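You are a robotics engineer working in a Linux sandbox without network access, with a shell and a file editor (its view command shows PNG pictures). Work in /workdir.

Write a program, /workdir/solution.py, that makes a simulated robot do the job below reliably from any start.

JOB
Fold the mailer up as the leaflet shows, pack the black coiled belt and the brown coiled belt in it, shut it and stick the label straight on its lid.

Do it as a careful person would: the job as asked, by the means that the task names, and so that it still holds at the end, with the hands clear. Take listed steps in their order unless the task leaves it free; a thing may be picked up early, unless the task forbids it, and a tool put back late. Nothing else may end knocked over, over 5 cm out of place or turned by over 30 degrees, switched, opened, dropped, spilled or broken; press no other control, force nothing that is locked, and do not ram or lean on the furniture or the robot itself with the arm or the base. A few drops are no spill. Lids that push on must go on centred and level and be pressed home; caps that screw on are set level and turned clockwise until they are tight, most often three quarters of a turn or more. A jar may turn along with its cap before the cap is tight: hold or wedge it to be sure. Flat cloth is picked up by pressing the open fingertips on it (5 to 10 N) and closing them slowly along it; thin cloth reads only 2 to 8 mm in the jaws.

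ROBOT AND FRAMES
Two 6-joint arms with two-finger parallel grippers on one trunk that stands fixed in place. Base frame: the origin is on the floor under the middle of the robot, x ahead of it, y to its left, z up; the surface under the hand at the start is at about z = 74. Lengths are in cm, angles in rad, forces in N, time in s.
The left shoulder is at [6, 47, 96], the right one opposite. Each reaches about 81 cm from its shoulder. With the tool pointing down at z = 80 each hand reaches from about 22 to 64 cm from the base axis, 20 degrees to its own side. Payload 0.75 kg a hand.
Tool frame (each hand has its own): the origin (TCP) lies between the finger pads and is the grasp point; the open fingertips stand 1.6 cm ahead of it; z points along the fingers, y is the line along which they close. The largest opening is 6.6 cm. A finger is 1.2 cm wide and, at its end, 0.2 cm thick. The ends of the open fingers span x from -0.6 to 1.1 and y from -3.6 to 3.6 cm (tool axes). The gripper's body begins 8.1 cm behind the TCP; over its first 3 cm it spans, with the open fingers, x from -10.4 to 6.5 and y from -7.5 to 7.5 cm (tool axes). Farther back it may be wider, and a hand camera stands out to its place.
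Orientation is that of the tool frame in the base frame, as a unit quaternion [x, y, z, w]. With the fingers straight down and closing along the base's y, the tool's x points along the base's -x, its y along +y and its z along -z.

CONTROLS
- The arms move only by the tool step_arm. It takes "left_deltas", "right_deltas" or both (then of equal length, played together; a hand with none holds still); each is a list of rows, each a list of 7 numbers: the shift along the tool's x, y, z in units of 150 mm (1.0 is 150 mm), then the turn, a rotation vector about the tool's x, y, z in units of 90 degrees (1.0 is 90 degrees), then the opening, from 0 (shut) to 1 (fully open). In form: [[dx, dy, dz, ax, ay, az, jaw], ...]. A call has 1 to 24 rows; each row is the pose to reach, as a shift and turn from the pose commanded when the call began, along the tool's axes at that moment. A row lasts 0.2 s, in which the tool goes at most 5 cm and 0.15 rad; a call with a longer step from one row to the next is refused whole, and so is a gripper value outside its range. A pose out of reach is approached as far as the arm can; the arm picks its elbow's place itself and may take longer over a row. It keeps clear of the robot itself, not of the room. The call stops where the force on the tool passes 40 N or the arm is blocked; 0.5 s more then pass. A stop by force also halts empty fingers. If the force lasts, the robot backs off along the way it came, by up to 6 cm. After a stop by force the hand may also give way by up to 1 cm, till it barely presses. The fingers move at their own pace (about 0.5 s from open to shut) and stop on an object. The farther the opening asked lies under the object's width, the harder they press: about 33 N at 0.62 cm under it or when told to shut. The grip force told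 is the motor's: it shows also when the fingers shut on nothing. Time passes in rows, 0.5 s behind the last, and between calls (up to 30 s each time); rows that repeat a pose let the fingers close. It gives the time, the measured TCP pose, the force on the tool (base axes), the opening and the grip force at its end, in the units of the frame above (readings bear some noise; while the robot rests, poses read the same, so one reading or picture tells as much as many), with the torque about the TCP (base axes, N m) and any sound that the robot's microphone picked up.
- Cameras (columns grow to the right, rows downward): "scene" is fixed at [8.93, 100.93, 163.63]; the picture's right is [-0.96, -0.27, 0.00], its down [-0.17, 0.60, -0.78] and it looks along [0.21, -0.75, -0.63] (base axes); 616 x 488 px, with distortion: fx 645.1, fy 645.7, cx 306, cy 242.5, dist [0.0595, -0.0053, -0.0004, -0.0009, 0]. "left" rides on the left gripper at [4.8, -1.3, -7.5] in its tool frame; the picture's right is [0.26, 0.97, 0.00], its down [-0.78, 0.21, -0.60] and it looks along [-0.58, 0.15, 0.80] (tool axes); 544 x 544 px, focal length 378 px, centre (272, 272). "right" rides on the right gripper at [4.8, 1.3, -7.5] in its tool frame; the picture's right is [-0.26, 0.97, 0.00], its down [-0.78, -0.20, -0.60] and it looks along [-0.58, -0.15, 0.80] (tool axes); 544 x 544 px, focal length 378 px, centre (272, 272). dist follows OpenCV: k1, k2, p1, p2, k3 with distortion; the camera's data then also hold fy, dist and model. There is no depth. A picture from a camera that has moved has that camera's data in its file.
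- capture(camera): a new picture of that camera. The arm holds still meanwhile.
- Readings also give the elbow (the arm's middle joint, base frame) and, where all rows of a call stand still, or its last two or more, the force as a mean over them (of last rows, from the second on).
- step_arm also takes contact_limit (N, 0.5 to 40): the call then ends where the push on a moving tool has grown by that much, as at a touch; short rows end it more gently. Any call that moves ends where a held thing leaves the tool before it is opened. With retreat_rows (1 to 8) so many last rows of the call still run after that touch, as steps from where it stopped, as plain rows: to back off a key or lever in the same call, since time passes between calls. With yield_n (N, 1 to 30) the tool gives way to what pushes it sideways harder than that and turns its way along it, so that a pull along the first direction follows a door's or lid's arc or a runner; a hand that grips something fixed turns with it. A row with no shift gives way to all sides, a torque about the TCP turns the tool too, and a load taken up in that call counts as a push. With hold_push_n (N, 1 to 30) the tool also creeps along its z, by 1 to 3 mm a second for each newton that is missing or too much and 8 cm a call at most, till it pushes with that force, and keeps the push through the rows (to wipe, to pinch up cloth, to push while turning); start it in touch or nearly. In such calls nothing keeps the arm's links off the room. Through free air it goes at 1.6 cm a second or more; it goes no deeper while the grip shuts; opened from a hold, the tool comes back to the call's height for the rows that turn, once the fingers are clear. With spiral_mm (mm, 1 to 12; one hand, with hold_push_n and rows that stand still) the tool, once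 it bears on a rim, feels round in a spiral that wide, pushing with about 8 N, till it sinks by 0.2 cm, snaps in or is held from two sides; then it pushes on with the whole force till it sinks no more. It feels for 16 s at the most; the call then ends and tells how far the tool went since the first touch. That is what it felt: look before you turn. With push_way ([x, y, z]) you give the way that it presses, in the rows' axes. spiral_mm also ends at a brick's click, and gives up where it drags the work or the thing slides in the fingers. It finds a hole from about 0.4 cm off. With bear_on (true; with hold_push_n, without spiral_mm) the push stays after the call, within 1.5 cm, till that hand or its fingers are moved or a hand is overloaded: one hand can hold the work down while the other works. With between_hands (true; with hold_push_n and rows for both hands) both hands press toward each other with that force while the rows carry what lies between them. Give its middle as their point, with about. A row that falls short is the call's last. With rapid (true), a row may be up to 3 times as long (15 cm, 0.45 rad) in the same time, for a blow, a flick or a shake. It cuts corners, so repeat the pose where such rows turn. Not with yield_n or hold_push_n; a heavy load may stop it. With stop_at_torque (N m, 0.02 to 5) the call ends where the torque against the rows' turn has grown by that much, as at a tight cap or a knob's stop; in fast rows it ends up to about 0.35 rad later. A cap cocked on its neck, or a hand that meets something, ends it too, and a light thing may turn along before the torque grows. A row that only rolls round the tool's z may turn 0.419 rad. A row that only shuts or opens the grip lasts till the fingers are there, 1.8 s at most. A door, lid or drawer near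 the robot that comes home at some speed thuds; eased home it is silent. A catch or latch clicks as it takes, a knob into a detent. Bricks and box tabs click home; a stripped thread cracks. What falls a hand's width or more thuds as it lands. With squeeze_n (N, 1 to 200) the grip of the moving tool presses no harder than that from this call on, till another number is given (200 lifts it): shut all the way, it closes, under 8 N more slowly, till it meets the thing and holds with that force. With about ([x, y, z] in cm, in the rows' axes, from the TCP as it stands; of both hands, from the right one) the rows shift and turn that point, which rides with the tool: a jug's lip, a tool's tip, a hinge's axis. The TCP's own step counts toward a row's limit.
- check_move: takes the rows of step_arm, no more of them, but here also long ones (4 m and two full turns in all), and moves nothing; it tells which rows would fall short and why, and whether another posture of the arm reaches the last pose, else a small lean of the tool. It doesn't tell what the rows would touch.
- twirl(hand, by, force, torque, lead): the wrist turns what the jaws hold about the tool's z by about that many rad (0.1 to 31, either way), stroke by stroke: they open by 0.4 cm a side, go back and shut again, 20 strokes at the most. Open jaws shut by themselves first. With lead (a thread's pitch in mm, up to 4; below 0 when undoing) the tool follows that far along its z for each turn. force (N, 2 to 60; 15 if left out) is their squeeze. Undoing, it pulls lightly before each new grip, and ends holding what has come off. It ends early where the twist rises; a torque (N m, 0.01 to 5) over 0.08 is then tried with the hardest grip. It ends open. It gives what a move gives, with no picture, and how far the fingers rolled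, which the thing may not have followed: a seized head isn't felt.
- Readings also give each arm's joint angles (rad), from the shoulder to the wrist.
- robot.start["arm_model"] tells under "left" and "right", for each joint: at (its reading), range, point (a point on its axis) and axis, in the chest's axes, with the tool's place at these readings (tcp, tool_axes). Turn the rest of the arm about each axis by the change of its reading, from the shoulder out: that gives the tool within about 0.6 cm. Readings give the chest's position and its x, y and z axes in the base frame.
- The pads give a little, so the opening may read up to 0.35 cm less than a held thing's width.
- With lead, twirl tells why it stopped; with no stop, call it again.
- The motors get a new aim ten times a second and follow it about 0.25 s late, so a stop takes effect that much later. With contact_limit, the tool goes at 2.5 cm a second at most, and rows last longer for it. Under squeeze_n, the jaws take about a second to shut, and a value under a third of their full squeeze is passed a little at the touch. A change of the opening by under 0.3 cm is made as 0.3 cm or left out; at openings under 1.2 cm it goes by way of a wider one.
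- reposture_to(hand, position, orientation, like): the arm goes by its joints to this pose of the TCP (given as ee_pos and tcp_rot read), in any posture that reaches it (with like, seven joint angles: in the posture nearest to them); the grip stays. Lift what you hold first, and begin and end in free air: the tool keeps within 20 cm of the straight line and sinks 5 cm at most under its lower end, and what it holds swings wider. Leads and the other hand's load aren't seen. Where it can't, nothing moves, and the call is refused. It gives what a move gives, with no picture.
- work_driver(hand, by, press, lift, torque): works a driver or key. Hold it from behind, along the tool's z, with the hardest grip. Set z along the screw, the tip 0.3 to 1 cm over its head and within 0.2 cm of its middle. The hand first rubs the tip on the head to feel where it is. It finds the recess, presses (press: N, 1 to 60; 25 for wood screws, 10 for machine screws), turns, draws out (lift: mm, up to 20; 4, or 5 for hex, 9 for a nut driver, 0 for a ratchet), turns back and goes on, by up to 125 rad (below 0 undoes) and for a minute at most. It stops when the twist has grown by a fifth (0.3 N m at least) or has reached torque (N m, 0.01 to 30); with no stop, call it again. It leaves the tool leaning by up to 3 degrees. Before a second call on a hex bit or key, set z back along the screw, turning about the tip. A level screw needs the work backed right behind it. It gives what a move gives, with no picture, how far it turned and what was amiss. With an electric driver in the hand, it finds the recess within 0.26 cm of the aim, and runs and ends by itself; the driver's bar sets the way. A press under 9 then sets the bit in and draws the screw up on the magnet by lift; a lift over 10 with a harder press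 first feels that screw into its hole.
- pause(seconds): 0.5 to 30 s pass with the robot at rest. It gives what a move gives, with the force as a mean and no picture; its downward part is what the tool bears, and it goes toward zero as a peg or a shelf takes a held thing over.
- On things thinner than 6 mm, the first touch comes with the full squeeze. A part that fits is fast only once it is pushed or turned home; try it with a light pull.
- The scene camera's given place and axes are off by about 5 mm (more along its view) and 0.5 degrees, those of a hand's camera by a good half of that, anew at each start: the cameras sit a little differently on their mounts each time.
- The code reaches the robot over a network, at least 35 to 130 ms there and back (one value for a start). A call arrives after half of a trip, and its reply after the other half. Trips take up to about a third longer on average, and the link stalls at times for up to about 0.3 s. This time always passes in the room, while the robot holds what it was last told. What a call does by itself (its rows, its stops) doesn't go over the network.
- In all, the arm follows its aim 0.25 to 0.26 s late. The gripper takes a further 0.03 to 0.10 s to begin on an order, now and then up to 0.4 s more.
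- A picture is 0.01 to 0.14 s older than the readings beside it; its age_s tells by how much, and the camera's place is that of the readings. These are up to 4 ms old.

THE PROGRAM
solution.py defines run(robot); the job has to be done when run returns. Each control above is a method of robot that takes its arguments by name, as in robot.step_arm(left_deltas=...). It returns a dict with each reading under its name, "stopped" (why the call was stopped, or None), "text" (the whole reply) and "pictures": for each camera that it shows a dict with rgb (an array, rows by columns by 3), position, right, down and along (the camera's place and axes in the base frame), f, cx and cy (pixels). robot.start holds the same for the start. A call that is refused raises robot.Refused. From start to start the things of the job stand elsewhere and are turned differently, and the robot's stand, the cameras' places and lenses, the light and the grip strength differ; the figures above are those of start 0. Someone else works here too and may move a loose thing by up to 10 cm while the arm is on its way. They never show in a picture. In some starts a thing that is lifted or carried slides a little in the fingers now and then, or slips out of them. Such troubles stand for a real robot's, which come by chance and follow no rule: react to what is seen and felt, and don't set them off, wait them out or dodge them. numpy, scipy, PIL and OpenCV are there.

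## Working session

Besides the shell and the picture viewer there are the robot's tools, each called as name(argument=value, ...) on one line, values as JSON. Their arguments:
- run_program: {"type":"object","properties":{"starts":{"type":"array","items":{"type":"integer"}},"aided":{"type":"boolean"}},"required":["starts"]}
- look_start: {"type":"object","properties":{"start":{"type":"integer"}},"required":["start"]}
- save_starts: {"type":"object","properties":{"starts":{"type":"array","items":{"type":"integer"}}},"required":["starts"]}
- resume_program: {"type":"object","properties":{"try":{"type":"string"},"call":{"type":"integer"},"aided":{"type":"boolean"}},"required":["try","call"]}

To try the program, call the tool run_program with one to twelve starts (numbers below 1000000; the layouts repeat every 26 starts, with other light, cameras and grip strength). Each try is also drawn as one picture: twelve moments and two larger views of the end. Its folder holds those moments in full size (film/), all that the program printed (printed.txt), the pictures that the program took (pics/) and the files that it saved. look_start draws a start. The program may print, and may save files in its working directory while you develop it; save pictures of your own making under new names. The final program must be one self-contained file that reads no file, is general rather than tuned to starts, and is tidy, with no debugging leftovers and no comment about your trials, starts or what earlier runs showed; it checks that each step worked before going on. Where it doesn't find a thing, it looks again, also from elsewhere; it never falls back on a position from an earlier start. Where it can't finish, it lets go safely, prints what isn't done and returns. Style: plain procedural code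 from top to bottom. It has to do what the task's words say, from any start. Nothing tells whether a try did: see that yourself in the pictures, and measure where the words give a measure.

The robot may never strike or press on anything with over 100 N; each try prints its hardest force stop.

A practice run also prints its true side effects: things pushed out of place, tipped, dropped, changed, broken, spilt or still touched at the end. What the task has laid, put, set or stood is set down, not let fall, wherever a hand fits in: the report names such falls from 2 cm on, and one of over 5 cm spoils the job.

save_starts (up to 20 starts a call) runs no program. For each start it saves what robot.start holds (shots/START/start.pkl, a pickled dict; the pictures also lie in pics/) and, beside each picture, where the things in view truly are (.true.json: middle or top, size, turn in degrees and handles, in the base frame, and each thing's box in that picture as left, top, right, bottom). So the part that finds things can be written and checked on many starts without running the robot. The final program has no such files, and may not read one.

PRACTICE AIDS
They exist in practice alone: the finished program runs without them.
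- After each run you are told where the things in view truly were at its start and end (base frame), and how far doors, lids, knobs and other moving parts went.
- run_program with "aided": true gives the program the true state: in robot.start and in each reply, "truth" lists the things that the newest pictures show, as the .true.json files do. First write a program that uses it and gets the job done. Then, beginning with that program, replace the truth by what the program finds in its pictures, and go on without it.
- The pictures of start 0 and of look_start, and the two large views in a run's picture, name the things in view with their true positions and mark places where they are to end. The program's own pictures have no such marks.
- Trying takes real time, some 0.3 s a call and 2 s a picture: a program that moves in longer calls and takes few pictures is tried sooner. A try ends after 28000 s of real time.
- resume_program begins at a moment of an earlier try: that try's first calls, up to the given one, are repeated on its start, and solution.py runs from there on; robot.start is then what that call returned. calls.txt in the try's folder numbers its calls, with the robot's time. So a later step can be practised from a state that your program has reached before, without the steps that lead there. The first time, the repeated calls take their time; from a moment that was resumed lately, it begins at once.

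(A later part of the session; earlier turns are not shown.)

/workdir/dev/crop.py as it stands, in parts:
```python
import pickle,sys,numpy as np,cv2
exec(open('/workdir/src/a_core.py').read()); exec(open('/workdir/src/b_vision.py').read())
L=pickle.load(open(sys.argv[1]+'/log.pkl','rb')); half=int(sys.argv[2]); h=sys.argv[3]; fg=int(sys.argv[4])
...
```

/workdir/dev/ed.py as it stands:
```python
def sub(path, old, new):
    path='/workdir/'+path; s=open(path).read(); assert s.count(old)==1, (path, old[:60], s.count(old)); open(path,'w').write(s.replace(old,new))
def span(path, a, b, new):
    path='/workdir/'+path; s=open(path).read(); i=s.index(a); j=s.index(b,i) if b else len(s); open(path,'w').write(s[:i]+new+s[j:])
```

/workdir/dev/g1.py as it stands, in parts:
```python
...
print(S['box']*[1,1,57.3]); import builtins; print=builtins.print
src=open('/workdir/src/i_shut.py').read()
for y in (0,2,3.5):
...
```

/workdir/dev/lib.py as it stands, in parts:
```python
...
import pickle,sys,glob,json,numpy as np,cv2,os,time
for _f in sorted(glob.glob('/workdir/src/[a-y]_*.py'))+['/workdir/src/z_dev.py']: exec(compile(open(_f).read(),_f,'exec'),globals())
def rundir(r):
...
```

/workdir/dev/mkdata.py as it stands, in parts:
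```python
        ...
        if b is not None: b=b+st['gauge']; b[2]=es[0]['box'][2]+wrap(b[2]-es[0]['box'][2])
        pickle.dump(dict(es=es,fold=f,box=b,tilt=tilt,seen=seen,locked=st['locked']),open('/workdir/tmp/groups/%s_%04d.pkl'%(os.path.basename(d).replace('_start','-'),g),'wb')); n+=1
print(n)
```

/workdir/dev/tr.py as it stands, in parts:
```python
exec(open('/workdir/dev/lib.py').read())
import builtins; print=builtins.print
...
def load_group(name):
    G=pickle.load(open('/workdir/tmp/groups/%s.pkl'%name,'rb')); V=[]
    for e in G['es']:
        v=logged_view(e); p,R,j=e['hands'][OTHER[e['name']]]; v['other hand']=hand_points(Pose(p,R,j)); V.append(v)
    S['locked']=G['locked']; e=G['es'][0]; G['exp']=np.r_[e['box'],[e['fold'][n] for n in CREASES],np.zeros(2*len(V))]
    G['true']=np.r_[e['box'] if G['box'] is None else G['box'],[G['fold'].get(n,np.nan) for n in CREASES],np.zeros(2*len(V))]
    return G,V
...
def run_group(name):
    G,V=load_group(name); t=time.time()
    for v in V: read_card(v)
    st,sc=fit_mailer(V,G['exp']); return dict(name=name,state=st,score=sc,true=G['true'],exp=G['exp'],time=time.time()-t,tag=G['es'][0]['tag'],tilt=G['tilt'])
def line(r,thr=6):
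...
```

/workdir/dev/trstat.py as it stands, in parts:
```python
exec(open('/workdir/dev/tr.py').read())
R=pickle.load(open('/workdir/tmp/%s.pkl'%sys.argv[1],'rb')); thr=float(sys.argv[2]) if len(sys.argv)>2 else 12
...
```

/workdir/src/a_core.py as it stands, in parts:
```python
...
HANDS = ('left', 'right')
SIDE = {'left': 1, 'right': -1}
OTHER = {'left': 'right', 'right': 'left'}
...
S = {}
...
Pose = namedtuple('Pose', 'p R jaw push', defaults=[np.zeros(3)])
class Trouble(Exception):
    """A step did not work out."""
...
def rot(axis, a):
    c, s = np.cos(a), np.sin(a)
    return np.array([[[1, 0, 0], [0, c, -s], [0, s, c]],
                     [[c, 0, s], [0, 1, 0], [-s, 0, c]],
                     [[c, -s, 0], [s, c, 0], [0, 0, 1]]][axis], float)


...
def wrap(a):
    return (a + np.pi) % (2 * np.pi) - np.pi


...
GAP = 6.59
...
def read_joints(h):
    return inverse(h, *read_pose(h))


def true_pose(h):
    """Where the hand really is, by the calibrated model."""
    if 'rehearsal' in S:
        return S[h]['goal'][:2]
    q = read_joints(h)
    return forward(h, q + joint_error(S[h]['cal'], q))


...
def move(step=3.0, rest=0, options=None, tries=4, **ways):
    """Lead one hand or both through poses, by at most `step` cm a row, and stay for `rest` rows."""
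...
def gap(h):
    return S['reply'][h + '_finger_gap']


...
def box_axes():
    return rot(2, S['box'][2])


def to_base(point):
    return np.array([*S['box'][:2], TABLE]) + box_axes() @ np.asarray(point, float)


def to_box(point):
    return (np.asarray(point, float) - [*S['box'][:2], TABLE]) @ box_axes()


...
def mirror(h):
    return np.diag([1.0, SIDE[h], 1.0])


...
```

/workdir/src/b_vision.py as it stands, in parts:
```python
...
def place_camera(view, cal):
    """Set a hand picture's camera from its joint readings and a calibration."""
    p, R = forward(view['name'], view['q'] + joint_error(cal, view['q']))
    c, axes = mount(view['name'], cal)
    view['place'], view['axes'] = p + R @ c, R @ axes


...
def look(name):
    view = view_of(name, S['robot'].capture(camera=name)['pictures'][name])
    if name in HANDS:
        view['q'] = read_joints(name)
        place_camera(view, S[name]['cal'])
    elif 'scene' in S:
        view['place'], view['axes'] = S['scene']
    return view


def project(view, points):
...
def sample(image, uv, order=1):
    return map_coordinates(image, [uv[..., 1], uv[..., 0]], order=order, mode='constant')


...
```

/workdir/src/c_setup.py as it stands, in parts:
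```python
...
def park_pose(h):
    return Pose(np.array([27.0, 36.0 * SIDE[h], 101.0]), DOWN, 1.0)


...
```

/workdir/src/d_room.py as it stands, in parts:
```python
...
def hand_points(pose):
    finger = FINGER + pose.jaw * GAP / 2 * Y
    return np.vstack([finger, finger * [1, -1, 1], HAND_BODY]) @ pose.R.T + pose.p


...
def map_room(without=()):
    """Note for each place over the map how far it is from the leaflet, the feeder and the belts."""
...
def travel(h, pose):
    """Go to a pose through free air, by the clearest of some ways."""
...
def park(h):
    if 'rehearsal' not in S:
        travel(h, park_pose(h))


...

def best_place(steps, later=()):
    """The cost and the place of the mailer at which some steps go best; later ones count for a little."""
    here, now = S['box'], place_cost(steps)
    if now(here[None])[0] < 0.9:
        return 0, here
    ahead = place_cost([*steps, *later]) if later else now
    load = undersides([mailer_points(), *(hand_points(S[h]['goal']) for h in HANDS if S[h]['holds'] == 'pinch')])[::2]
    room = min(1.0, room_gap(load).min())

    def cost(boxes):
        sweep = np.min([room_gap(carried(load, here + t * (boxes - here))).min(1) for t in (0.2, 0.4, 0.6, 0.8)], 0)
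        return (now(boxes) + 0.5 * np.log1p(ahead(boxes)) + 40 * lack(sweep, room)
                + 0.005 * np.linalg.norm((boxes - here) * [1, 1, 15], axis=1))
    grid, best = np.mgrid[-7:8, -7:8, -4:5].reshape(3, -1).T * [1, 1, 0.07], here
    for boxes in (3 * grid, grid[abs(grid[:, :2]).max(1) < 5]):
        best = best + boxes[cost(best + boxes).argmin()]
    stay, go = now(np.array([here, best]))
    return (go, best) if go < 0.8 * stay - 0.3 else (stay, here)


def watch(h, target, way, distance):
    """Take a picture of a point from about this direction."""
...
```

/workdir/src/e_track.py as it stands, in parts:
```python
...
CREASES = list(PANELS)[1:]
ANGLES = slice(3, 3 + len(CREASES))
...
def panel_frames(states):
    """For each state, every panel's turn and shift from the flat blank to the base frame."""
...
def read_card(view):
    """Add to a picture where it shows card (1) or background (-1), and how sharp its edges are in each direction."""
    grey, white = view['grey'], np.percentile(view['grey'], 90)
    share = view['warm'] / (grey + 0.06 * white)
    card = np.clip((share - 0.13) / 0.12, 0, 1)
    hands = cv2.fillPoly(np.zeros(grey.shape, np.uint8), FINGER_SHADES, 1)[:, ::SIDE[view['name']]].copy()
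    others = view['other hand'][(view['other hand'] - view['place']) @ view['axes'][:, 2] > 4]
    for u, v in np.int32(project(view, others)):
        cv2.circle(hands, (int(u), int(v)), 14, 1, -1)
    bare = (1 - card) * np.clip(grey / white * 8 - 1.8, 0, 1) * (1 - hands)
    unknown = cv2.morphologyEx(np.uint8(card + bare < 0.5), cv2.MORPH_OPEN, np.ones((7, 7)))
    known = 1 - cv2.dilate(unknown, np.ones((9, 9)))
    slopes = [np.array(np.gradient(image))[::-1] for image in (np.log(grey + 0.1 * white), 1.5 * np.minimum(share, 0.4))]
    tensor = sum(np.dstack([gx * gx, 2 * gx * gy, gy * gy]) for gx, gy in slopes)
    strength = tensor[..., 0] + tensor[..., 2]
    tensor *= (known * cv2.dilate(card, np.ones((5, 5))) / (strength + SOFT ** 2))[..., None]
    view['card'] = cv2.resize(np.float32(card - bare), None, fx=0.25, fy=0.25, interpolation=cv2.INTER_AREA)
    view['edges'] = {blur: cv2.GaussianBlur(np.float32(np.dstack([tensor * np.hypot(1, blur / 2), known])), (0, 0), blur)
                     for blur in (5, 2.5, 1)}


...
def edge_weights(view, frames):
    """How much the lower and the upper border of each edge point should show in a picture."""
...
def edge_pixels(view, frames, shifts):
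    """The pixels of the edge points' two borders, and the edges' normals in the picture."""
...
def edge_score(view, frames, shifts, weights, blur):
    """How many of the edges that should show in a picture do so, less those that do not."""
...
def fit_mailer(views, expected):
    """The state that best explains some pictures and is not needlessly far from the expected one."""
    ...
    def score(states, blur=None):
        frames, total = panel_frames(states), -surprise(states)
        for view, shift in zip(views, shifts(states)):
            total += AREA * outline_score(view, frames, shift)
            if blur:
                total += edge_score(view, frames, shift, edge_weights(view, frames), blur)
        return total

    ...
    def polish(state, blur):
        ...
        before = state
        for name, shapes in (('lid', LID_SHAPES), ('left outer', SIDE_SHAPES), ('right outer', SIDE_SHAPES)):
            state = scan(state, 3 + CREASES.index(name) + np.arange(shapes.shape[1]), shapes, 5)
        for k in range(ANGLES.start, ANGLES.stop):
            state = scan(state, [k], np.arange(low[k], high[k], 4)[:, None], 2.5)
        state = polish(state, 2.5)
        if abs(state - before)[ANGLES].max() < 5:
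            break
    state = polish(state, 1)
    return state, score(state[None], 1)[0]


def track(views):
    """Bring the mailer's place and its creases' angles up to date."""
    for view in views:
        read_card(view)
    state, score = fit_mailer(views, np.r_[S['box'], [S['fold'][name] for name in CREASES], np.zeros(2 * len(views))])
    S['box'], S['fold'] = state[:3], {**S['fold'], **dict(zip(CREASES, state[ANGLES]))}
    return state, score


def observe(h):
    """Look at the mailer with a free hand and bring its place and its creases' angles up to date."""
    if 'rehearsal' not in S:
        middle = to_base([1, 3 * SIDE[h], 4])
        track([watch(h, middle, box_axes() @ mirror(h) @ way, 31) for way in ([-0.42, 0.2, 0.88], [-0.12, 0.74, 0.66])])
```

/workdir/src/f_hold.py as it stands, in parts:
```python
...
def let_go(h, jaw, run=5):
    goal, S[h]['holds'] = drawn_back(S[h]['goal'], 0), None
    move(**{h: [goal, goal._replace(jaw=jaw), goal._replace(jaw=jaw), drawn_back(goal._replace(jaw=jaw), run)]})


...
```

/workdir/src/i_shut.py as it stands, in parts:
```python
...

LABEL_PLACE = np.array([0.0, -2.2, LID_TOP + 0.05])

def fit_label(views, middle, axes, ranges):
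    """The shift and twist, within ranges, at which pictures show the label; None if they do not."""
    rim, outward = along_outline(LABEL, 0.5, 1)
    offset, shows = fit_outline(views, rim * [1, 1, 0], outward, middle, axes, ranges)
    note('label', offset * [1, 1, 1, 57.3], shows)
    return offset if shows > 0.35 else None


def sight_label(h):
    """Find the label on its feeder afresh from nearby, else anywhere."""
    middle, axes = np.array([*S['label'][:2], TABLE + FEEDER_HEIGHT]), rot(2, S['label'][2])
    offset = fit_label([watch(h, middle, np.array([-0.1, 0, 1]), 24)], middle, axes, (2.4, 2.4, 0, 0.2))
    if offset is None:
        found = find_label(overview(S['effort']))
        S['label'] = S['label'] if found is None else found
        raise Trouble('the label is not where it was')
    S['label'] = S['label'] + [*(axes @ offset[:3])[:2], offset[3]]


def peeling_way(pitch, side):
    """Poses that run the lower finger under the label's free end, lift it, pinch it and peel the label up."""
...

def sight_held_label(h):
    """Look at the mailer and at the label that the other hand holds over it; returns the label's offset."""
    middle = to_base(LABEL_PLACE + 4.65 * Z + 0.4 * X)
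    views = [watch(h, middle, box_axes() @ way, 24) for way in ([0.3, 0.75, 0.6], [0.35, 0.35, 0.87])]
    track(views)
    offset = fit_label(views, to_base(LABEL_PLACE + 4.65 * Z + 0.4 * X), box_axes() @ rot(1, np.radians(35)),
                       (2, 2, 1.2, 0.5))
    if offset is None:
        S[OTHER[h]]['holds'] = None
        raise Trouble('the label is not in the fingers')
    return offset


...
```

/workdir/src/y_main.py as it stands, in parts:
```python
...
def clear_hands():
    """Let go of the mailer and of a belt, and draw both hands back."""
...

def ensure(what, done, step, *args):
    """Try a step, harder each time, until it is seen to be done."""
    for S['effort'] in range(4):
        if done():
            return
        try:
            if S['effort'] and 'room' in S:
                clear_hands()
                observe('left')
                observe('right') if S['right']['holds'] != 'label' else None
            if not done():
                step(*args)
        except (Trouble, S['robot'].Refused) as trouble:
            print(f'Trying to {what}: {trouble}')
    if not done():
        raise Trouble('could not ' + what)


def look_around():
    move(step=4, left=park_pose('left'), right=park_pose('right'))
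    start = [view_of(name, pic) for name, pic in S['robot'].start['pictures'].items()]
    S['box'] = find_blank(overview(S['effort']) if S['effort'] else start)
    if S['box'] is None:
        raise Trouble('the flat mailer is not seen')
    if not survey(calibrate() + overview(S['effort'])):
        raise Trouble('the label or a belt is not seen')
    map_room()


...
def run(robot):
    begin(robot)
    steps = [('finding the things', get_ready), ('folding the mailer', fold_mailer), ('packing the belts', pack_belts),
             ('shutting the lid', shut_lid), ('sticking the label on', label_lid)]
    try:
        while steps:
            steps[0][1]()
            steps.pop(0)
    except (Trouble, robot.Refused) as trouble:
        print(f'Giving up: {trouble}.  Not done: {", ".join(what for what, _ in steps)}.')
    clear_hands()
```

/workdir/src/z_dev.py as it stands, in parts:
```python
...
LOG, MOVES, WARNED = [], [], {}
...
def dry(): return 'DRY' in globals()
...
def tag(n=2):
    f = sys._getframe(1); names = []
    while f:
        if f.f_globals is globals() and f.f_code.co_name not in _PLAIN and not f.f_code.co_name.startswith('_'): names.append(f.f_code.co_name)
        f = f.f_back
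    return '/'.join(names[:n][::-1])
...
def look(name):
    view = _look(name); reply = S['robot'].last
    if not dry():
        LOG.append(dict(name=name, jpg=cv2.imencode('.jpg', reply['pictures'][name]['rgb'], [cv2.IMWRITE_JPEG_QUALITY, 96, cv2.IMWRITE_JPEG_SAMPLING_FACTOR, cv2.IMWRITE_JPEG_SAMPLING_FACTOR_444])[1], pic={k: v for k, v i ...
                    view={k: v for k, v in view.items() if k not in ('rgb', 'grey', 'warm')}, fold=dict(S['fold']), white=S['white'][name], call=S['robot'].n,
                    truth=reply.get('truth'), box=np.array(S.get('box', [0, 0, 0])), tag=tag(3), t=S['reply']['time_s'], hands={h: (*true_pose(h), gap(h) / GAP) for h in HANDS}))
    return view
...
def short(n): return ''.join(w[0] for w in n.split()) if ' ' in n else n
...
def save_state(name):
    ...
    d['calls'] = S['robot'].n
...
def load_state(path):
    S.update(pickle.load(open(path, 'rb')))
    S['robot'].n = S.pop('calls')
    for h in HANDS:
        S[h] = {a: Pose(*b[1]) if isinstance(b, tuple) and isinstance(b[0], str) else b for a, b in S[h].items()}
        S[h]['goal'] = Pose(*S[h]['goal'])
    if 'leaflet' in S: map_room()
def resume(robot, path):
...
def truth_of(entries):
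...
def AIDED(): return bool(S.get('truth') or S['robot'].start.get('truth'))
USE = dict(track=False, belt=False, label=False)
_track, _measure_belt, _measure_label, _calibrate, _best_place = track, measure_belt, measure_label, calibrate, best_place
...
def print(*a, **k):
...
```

```bash
cd /workdir && python3 - <<'E'
import sys; sys.path.insert(0,'/workdir/dev')
from ed import *
p='src/y_main.py'
span(p,'def ensure(what','def look_around','''def recover():
    """After a mishap, draw back and look at the mailer afresh from both sides."""
    clear_hands()
    for h in HANDS[::-1]:
        if 'room' in S and not S[h]['holds']:
            try:
                observe(h)
                park(h)
            except (Trouble, S['robot'].Refused) as trouble:
                print(f'Looking again: {trouble}')
                clear_hands()


def ensure(what, done, step, *args):
    """Try a step, harder each time, until it is seen to be done."""
    for S['effort'] in range(4):
        if done():
            return
        try:
            step(*args)
        except (Trouble, S['robot'].Refused) as trouble:
            print(f'Trying to {what}: {trouble}')
            recover()
    if not done():
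        raise Trouble('could not ' + what)


''')
sub(p,"""for what, _ in steps)}.')
""","""for what, _ in steps)}.')
        if S['right']['holds'] == 'label':
            put_back_label('right')
""")
sub('src/d_room.py',"""    if 'rehearsal' not in S:
        travel(h, park_pose(h))""","""    if 'room' not in S:
        move(step=4, **{h: park_pose(h)})
    elif 'rehearsal' not in S:
        travel(h, park_pose(h)._replace(jaw=float(S[h]['holds'] != 'label')))""")
p='src/i_shut.py'
sub(p,'def sight_held_label(h):','''def put_back_label(h):
    *_, held, last = peeling_way(*S['peeled'])
    travel(h, last)
    move(step=0.5, **{h: held})
    let_go(h, 0.3)


def sight_held_label(h):''')
span(p,"    middle = to_base(LABEL_PLACE + 4.65","    if offset is None:","""    middle = LABEL_PLACE + [0.45, 0, 4.35]
    views = [watch(h, to_base(middle), box_axes() @ way, 24) for way in ([0.3, 0.75, 0.6], [0.35, 0.35, 0.87])]
    track(views)
    offset = fit_label(views, to_base(middle), box_axes() @ rot(1, np.radians(35)), (2, 2, 1.2, 0.5))
""")
sub(p,"LABEL_PLACE = np.array([0.0, -2.2,","LABEL_PLACE = np.array([0.0, -2.0,")
sub('src/b_vision.py',"""    if name in HANDS:
        view['q'] = read_joints(name)
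        place_camera(view, S[name]['cal'])
    elif 'scene' in S:
        view['place'], view['axes'] = S['scene']
    return view""","""    view['q'], view['other hand'] = read_joints(name), Pose(*true_pose(OTHER[name]), gap(OTHER[name]) / GAP)
    place_camera(view, S[name]['cal'])
    return view""")
p='src/e_track.py'
sub(p,"    others = view['other hand'][(view['other hand'] - view['place']) @ view['axes'][:, 2] > 4]\n    for u, v in np.int32(project(view, others)):",
"    other = hand_points(view['other hand'])\n    for u, v in np.int32(project(view, other[(other - view['place']) @ view['axes'][:, 2] > 4])):")
sub(p,"""    state = polish(state, 1)
    return state, score(state[None], 1)[0]
""","""    return polish(state, 1)


def agreement(views, state):
    \"\"\"How well the edges that should show in some pictures do so: 0 is no better than chance.\"\"\"
    frames, found, wanted = panel_frames(state[None]), 0, 20
    for view, shift in zip(views, state[ANGLES.stop:].reshape(-1, 1, 2)):
        weights = edge_weights(view, frames)
        found += edge_score(view, frames, shift, weights, 1)[0]
        wanted += (weights * sample(view['edges'][1][..., 3], edge_pixels(view, frames, shift)[0])).sum()
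    return found / wanted
""")
span(p,'def track(views):',None,'''def track(views):
    """Bring the mailer's place and its creases' angles up to date, if some pictures show it well."""
    for view in views:
        read_card(view)
    state = fit_mailer(views, np.r_[S['box'], [S['fold'][name] for name in CREASES], np.zeros(2 * len(views))])
    S['agreement'] = agreement(views, state)
    if S['agreement'] > 0.1:
        S['box'], S['fold'] = state[:3], {**S['fold'], **dict(zip(CREASES, state[ANGLES]))}
        return True


def observe(h):
    """Look at the mailer with a free hand, and again if it is not where it was.  Returns the pictures."""
    seen = True
    for _ in range(0 if 'rehearsal' in S else 4):
        was, middle, distance = S['box'], to_base([1, 3 * SIDE[h], 4]), 31 if seen else 44
        views = [watch(h, middle, box_axes() @ mirror(h) @ way, distance)
                 for way in ([-0.42, 0.2, 0.88], [-0.12, 0.74, 0.66])]
        seen = track(views)
        if seen and np.linalg.norm((S['box'] - was) * [1, 1, 12]) < 5:
            return views
    if 'rehearsal' not in S:
        raise Trouble('the mailer is not seen clearly')


''')
p='src/z_dev.py'
span(p,"USE = dict(","def best_place(steps","""_track, _measure_belt, _calibrate, _best_place = track, measure_belt, calibrate, best_place
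def calibrate():
    views = _calibrate()
    if AIDED(): S['gauge'] = S['box'] - truth_of(LOG)[1]
    return views
def track(views):
    if dry(): return True
    before, old = dict(S['fold']), S['box']
    for e in LOG[-len(views):]: e['group'] = S['robot'].n; e['locked'] = set(S['locked'])
    ok = _track(views)
    text = '' if S['agreement'] > 0.25 else ' AGREE %.2f' % S['agreement']
    if AIDED():
        f, b, tilt, _ = truth_of(LOG[-len(views):])
        if b is not None:
            b = b + S['gauge']; b[2] = old[2] + wrap(b[2] - old[2]); d = (S['box'] - b) * [1, 1, 57.3]
            if max(abs(d) / [0.4, 0.4, 1.5]) > 1: text += ' BOXERR %s' % np.round(d, 1)
        text += ''.join(' ERR:%s=%.0f/%.0f' % (short(n), S['fold'][n], a) for n, a in f.items() if abs(S['fold'][n] - a) > 9)
        if tilt: text += ' tilt %s' % tilt
    d = (S['box'] - old) * [1, 1, 57.3]
    print('%s t=%.0f #%d %s|' % (tag(), S['reply']['time_s'], S['robot'].n, 'moved %s ' % np.round(d, 1) if max(abs(d) / [0.5, 0.5, 1.8]) > 1 else ''), ' '.join('%s=%.0f' % (short(n), a) for n, a in S['fold'].items() if abs(a - before[n]) > 4), text)
    if 'peeled' in S and AIDED() and 'label' in truth_of(LOG[-2:])[3]:
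        t = truth_of(LOG[-2:])[3]['label']; print('    label', to_box(np.array(t['centre']) + [*S['gauge'][:2], 0]), round(t['yaw'] + 90 - np.degrees(S['box'][2])), t['tilt'], t['foot_top_z'])
    save_state('s%d' % S['robot'].n)
    return ok
def measure_belt(view, place):
    if dry(): return place
    LOG[-1]['belt'] = place
    return _measure_belt(view, place)
""")
sub(p,"if k not in ('rgb', 'grey', 'warm')}","if k not in ('rgb', 'grey', 'warm', 'other hand')}")
sub(p,"    if 'leaflet' in S: map_room()","    for k, v in dict(inside={}, laid=False, stuck=False).items(): S.setdefault(k, v)\n    if 'leaflet' in S: map_room()")
sub('dev/tr.py',"v['other hand']=hand_points(Pose(p,R,j))","v['other hand']=Pose(p,R,j)")
sub('dev/tr.py',"st,sc=fit_mailer(V,G['exp']); return","st=fit_mailer(V,G['exp']); sc=agreement(V,st)*100; return")
sub('dev/mkdata.py',"locked=st['locked']","locked=es[0].get('locked',st['locked'])")
E
python3 dev/trstat.py r2 10 30 2>&1 | cut -c1-170; cat dev/dry.py | head -60
```

```text
Traceback (most recent call last):
  File "/workdir/dev/trstat.py", line 2, in <module>
    R=pickle.load(open('/workdir/tmp/%s.pkl'%sys.argv[1],'rb')); thr=float(sys.argv[2]) if len(sys.argv)>2 else 12
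                  ~~~~^^^^^^^^^^^^^^^^^^^^^^^^^^^^^^^^^^^^^^^^
FileNotFoundError: [Errno 2] No such file or directory: '/workdir/tmp/r2.pkl'
"""dry run of the whole job on an ideal robot: python3 dev/dry.py LAYOUT... [-v]"""
exec(open('/workdir/dev/lib.py').read())
DRY=True; LAY=pickle.load(open('/workdir/tmp/layouts.pkl','rb')); VERBOSE='-v' in sys.argv
class Fake:
    class Refused(Exception): pass
    def __init__(s,k):
        s.r=pickle.load(open('/workdir/shots/%d/start.pkl'%k,'rb')); s.pose={h:park_pose(h)[:2] for h in HANDS}; s.start=s.reply(); s.calls=0
    def reply(s):
        for h in HANDS: s.r[h+'_ee_pos']=list(s.pose[h][0]); s.r[h+'_tcp_rot']=list(Rotation.from_matrix(s.pose[h][1]).as_quat())
        s.r['stopped']=None; return dict(s.r)
    def step_arm(s,**k):
        s.calls+=1
        for h in HANDS:
            rows=k.get(h+'_deltas')
            if rows:
                p,R=s.pose[h]; a=np.array(rows); b=np.vstack([np.zeros(7),a]); Q=Rotation.from_rotvec(b[:,3:6]*np.pi/2)
                if np.linalg.norm(np.diff(b[:,:3],axis=0),axis=1).max()*15>5 or (Q[:-1].inv()*Q[1:]).magnitude().max()>0.15: warn('REFUSED',h)
                s.pose[h]=(p+R@a[-1,:3]*15,R@Q[-1].as_matrix()); s.r[h+'_finger_gap']=5.1 if abs(a[-1,6]-0.65)<1e-6 else a[-1,6]*6.59; n=len(a)
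        s.r['time_s']+=0.2*n+0.6; return {**s.reply(), **({'heard':'click'} if 'press_side' in tag(5) else {})}
    def pause(s,seconds): s.r['time_s']+=seconds; return s.reply()
def command_for(h,pose): return pose.p,pose.R
def look(name): S['pics']=S.get('pics',0)+1; return None
def find_belts(views): return dict(S['belts'])
def check_path(h,path):
    t=tag(9); pts=np.array([hand_points(p) for p in path[::-1][::2]]); P=np.array([p.p for p in path]); R=np.array([p.R for p in path])
    sl=slack(h,P,R)
    if sl.min()<0.02: i=sl.argmin(); warn('SLACK',h,round(sl.min(),2),P[i],inverse(h,P[i],R[i]))
    g=hand_gap(pts)
    if g.min()<0.7 and not ('label' in t and 'travel' not in t): warn('ROOM',h,round(g.min(),1),pts[np.unravel_index(g.argmin(),g.shape)])
    g=cKDTree(hand_points(S[OTHER[h]]['goal'])).query(pts,distance_upper_bound=3)[0]
    if g.min()<0.9: warn('HANDS',h,round(g.min(),1))
    if 'travel' in t:
        g=cKDTree(mailer_points()).query(pts,distance_upper_bound=3)[0]
        if g.min()<0.6: i=np.unravel_index(g.argmin(),g.shape); warn('BOX',h,round(g.min(),1),'row',len(path)-2*i[0],'of',len(path),to_box(pts[i]))
    g=room_gap(mailer_points())
    if g.min()<min(0.3,S['g0']-0.3) and 'carry' in t: warn('CARD','',round(g.min(),1),mailer_points()[g.argmin()])
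_print=print
def print(*a,**k):
    if VERBOSE or not str(a[0]).startswith('  >>'): _print(*a,**k)
def get_ready(): S.update(copy.deepcopy(LAY[K])); map_room(); S['g0']=room_gap(mailer_points()).min()
_move_belt=move_belt
def move_belt(colour,busy):
    a=S['belts'][colour]; _move_belt(colour,busy); print('  >> belt',a,S['belts'][colour])
for K in [int(a) for a in sys.argv[1:] if a.isdigit()]:
    WARNED.clear(); r=Fake(K); t0=time.time(); _print('== layout',K)
    try: run(r)
    except Trouble as e: _print('TROUBLE',e)
    worst={}
    for (kind,who,t),v in WARNED.items():
        key=(kind,who,t if VERBOSE else '')
        if key not in worst or v[0]<worst[key][1][0]: worst[key]=(t,v,worst.get(key,(0,0,0))[2]+1)
        else: worst[key]=(*worst[key][:2],worst[key][2]+1)
    for (kind,who,_),(t,v,n) in worst.items(): _print('  !!',kind,who,t,*[np.round(x,1) if isinstance(x,np.ndarray) else x for x in v])
    if VERBOSE: _print('calls',r.calls,'pics',S.get('pics'),'time',round(r.r['time_s']),'cpu',round(time.time()-t0))
```

```bash
cd /workdir && ls -la && ls src dev tmp | head -150 && wc -l src/*.py && ps aux | grep python | head
```

```text
total 128
drwxr-xr-x   9 agent agent  4096 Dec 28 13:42 .
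drwxr-xr-x  22 root  root   4096 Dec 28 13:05 ..
-rwxr-xr-x   1 agent agent   146 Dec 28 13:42 build.sh
drwxr-xr-x   2 agent agent  4096 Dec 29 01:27 dev
drwxr-xr-x   2 agent agent  4096 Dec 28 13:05 pics
drwxr-xr-x 124 agent agent  4096 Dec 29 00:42 runs
drwxr-xr-x  28 agent agent  4096 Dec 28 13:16 shots
-rw-r--r--   1 agent agent 87756 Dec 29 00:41 solution.py
drwxr-xr-x   2 agent agent  4096 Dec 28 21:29 src
drwxr-xr-x   3 agent agent  4096 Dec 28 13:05 start0
drwxr-xr-x   7 agent agent  4096 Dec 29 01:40 tmp
dev:
aid.py
alldry.sh
base0.py
crop.py
dry.py
drysum.py
e1.py
e10.py
e11.py
e12.py
e13.py
e14.py
e15.py
e16.py
e17.py
e18.py
e19.py
e2.py
e3.py
e4.py
e5.py
e6.py
e7.py
e8.py
e9.py
ed.py
f1.py
fing.py
fing2.py
fit0.py
fit1.py
fit2.py
fit3.py
foot.py
full.py
g1.py
g2.py
geo.py
kfit.py
kfit2.py
kfit3.py
kfit4.py
kin.py
lib.py
maps.py
mkdata.py
mkdry.py
mv.py
over.py
pics.py
rect.py
s1.py
s2.py
search.py
sheet.py
tips.py
top.py
tr.py
trall.py
trstat.py
x1.py
x2.py

src:
a_core.py
b_vision.py
c_setup.py
d_room.py
e_track.py
f_hold.py
g_fold.py
h_pack.py
i_shut.py
y_main.py
z_dev.py

tmp:
alldry.txt
belts.pkl
d1.txt
d2.txt
dry
fits.pkl
groups
k.py
layouts.pkl
m1.py
m2.py
o1.py
o2.py
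old
ov.py
p1.py
r1.pkl
r2.log
s.png
sheet0.png
sheet1.png
sheet2.png
src_v1
src_v2
t1.py
t10.py
t2.py
t3.py
t4.py
t5.py
t6.py
t7.py
t8.py
t9.py
   348 src/a_core.py
   226 src/b_vision.py
   238 src/c_setup.py
   208 src/d_room.py
   233 src/e_track.py
   242 src/f_hold.py
   270 src/g_fold.py
   178 src/h_pack.py
   189 src/i_shut.py
   127 src/y_main.py
   125 src/z_dev.py
  2384 total
agent    12524  0.0  0.0   4320  2608 ?        S    01:47   0:00 grep python
```

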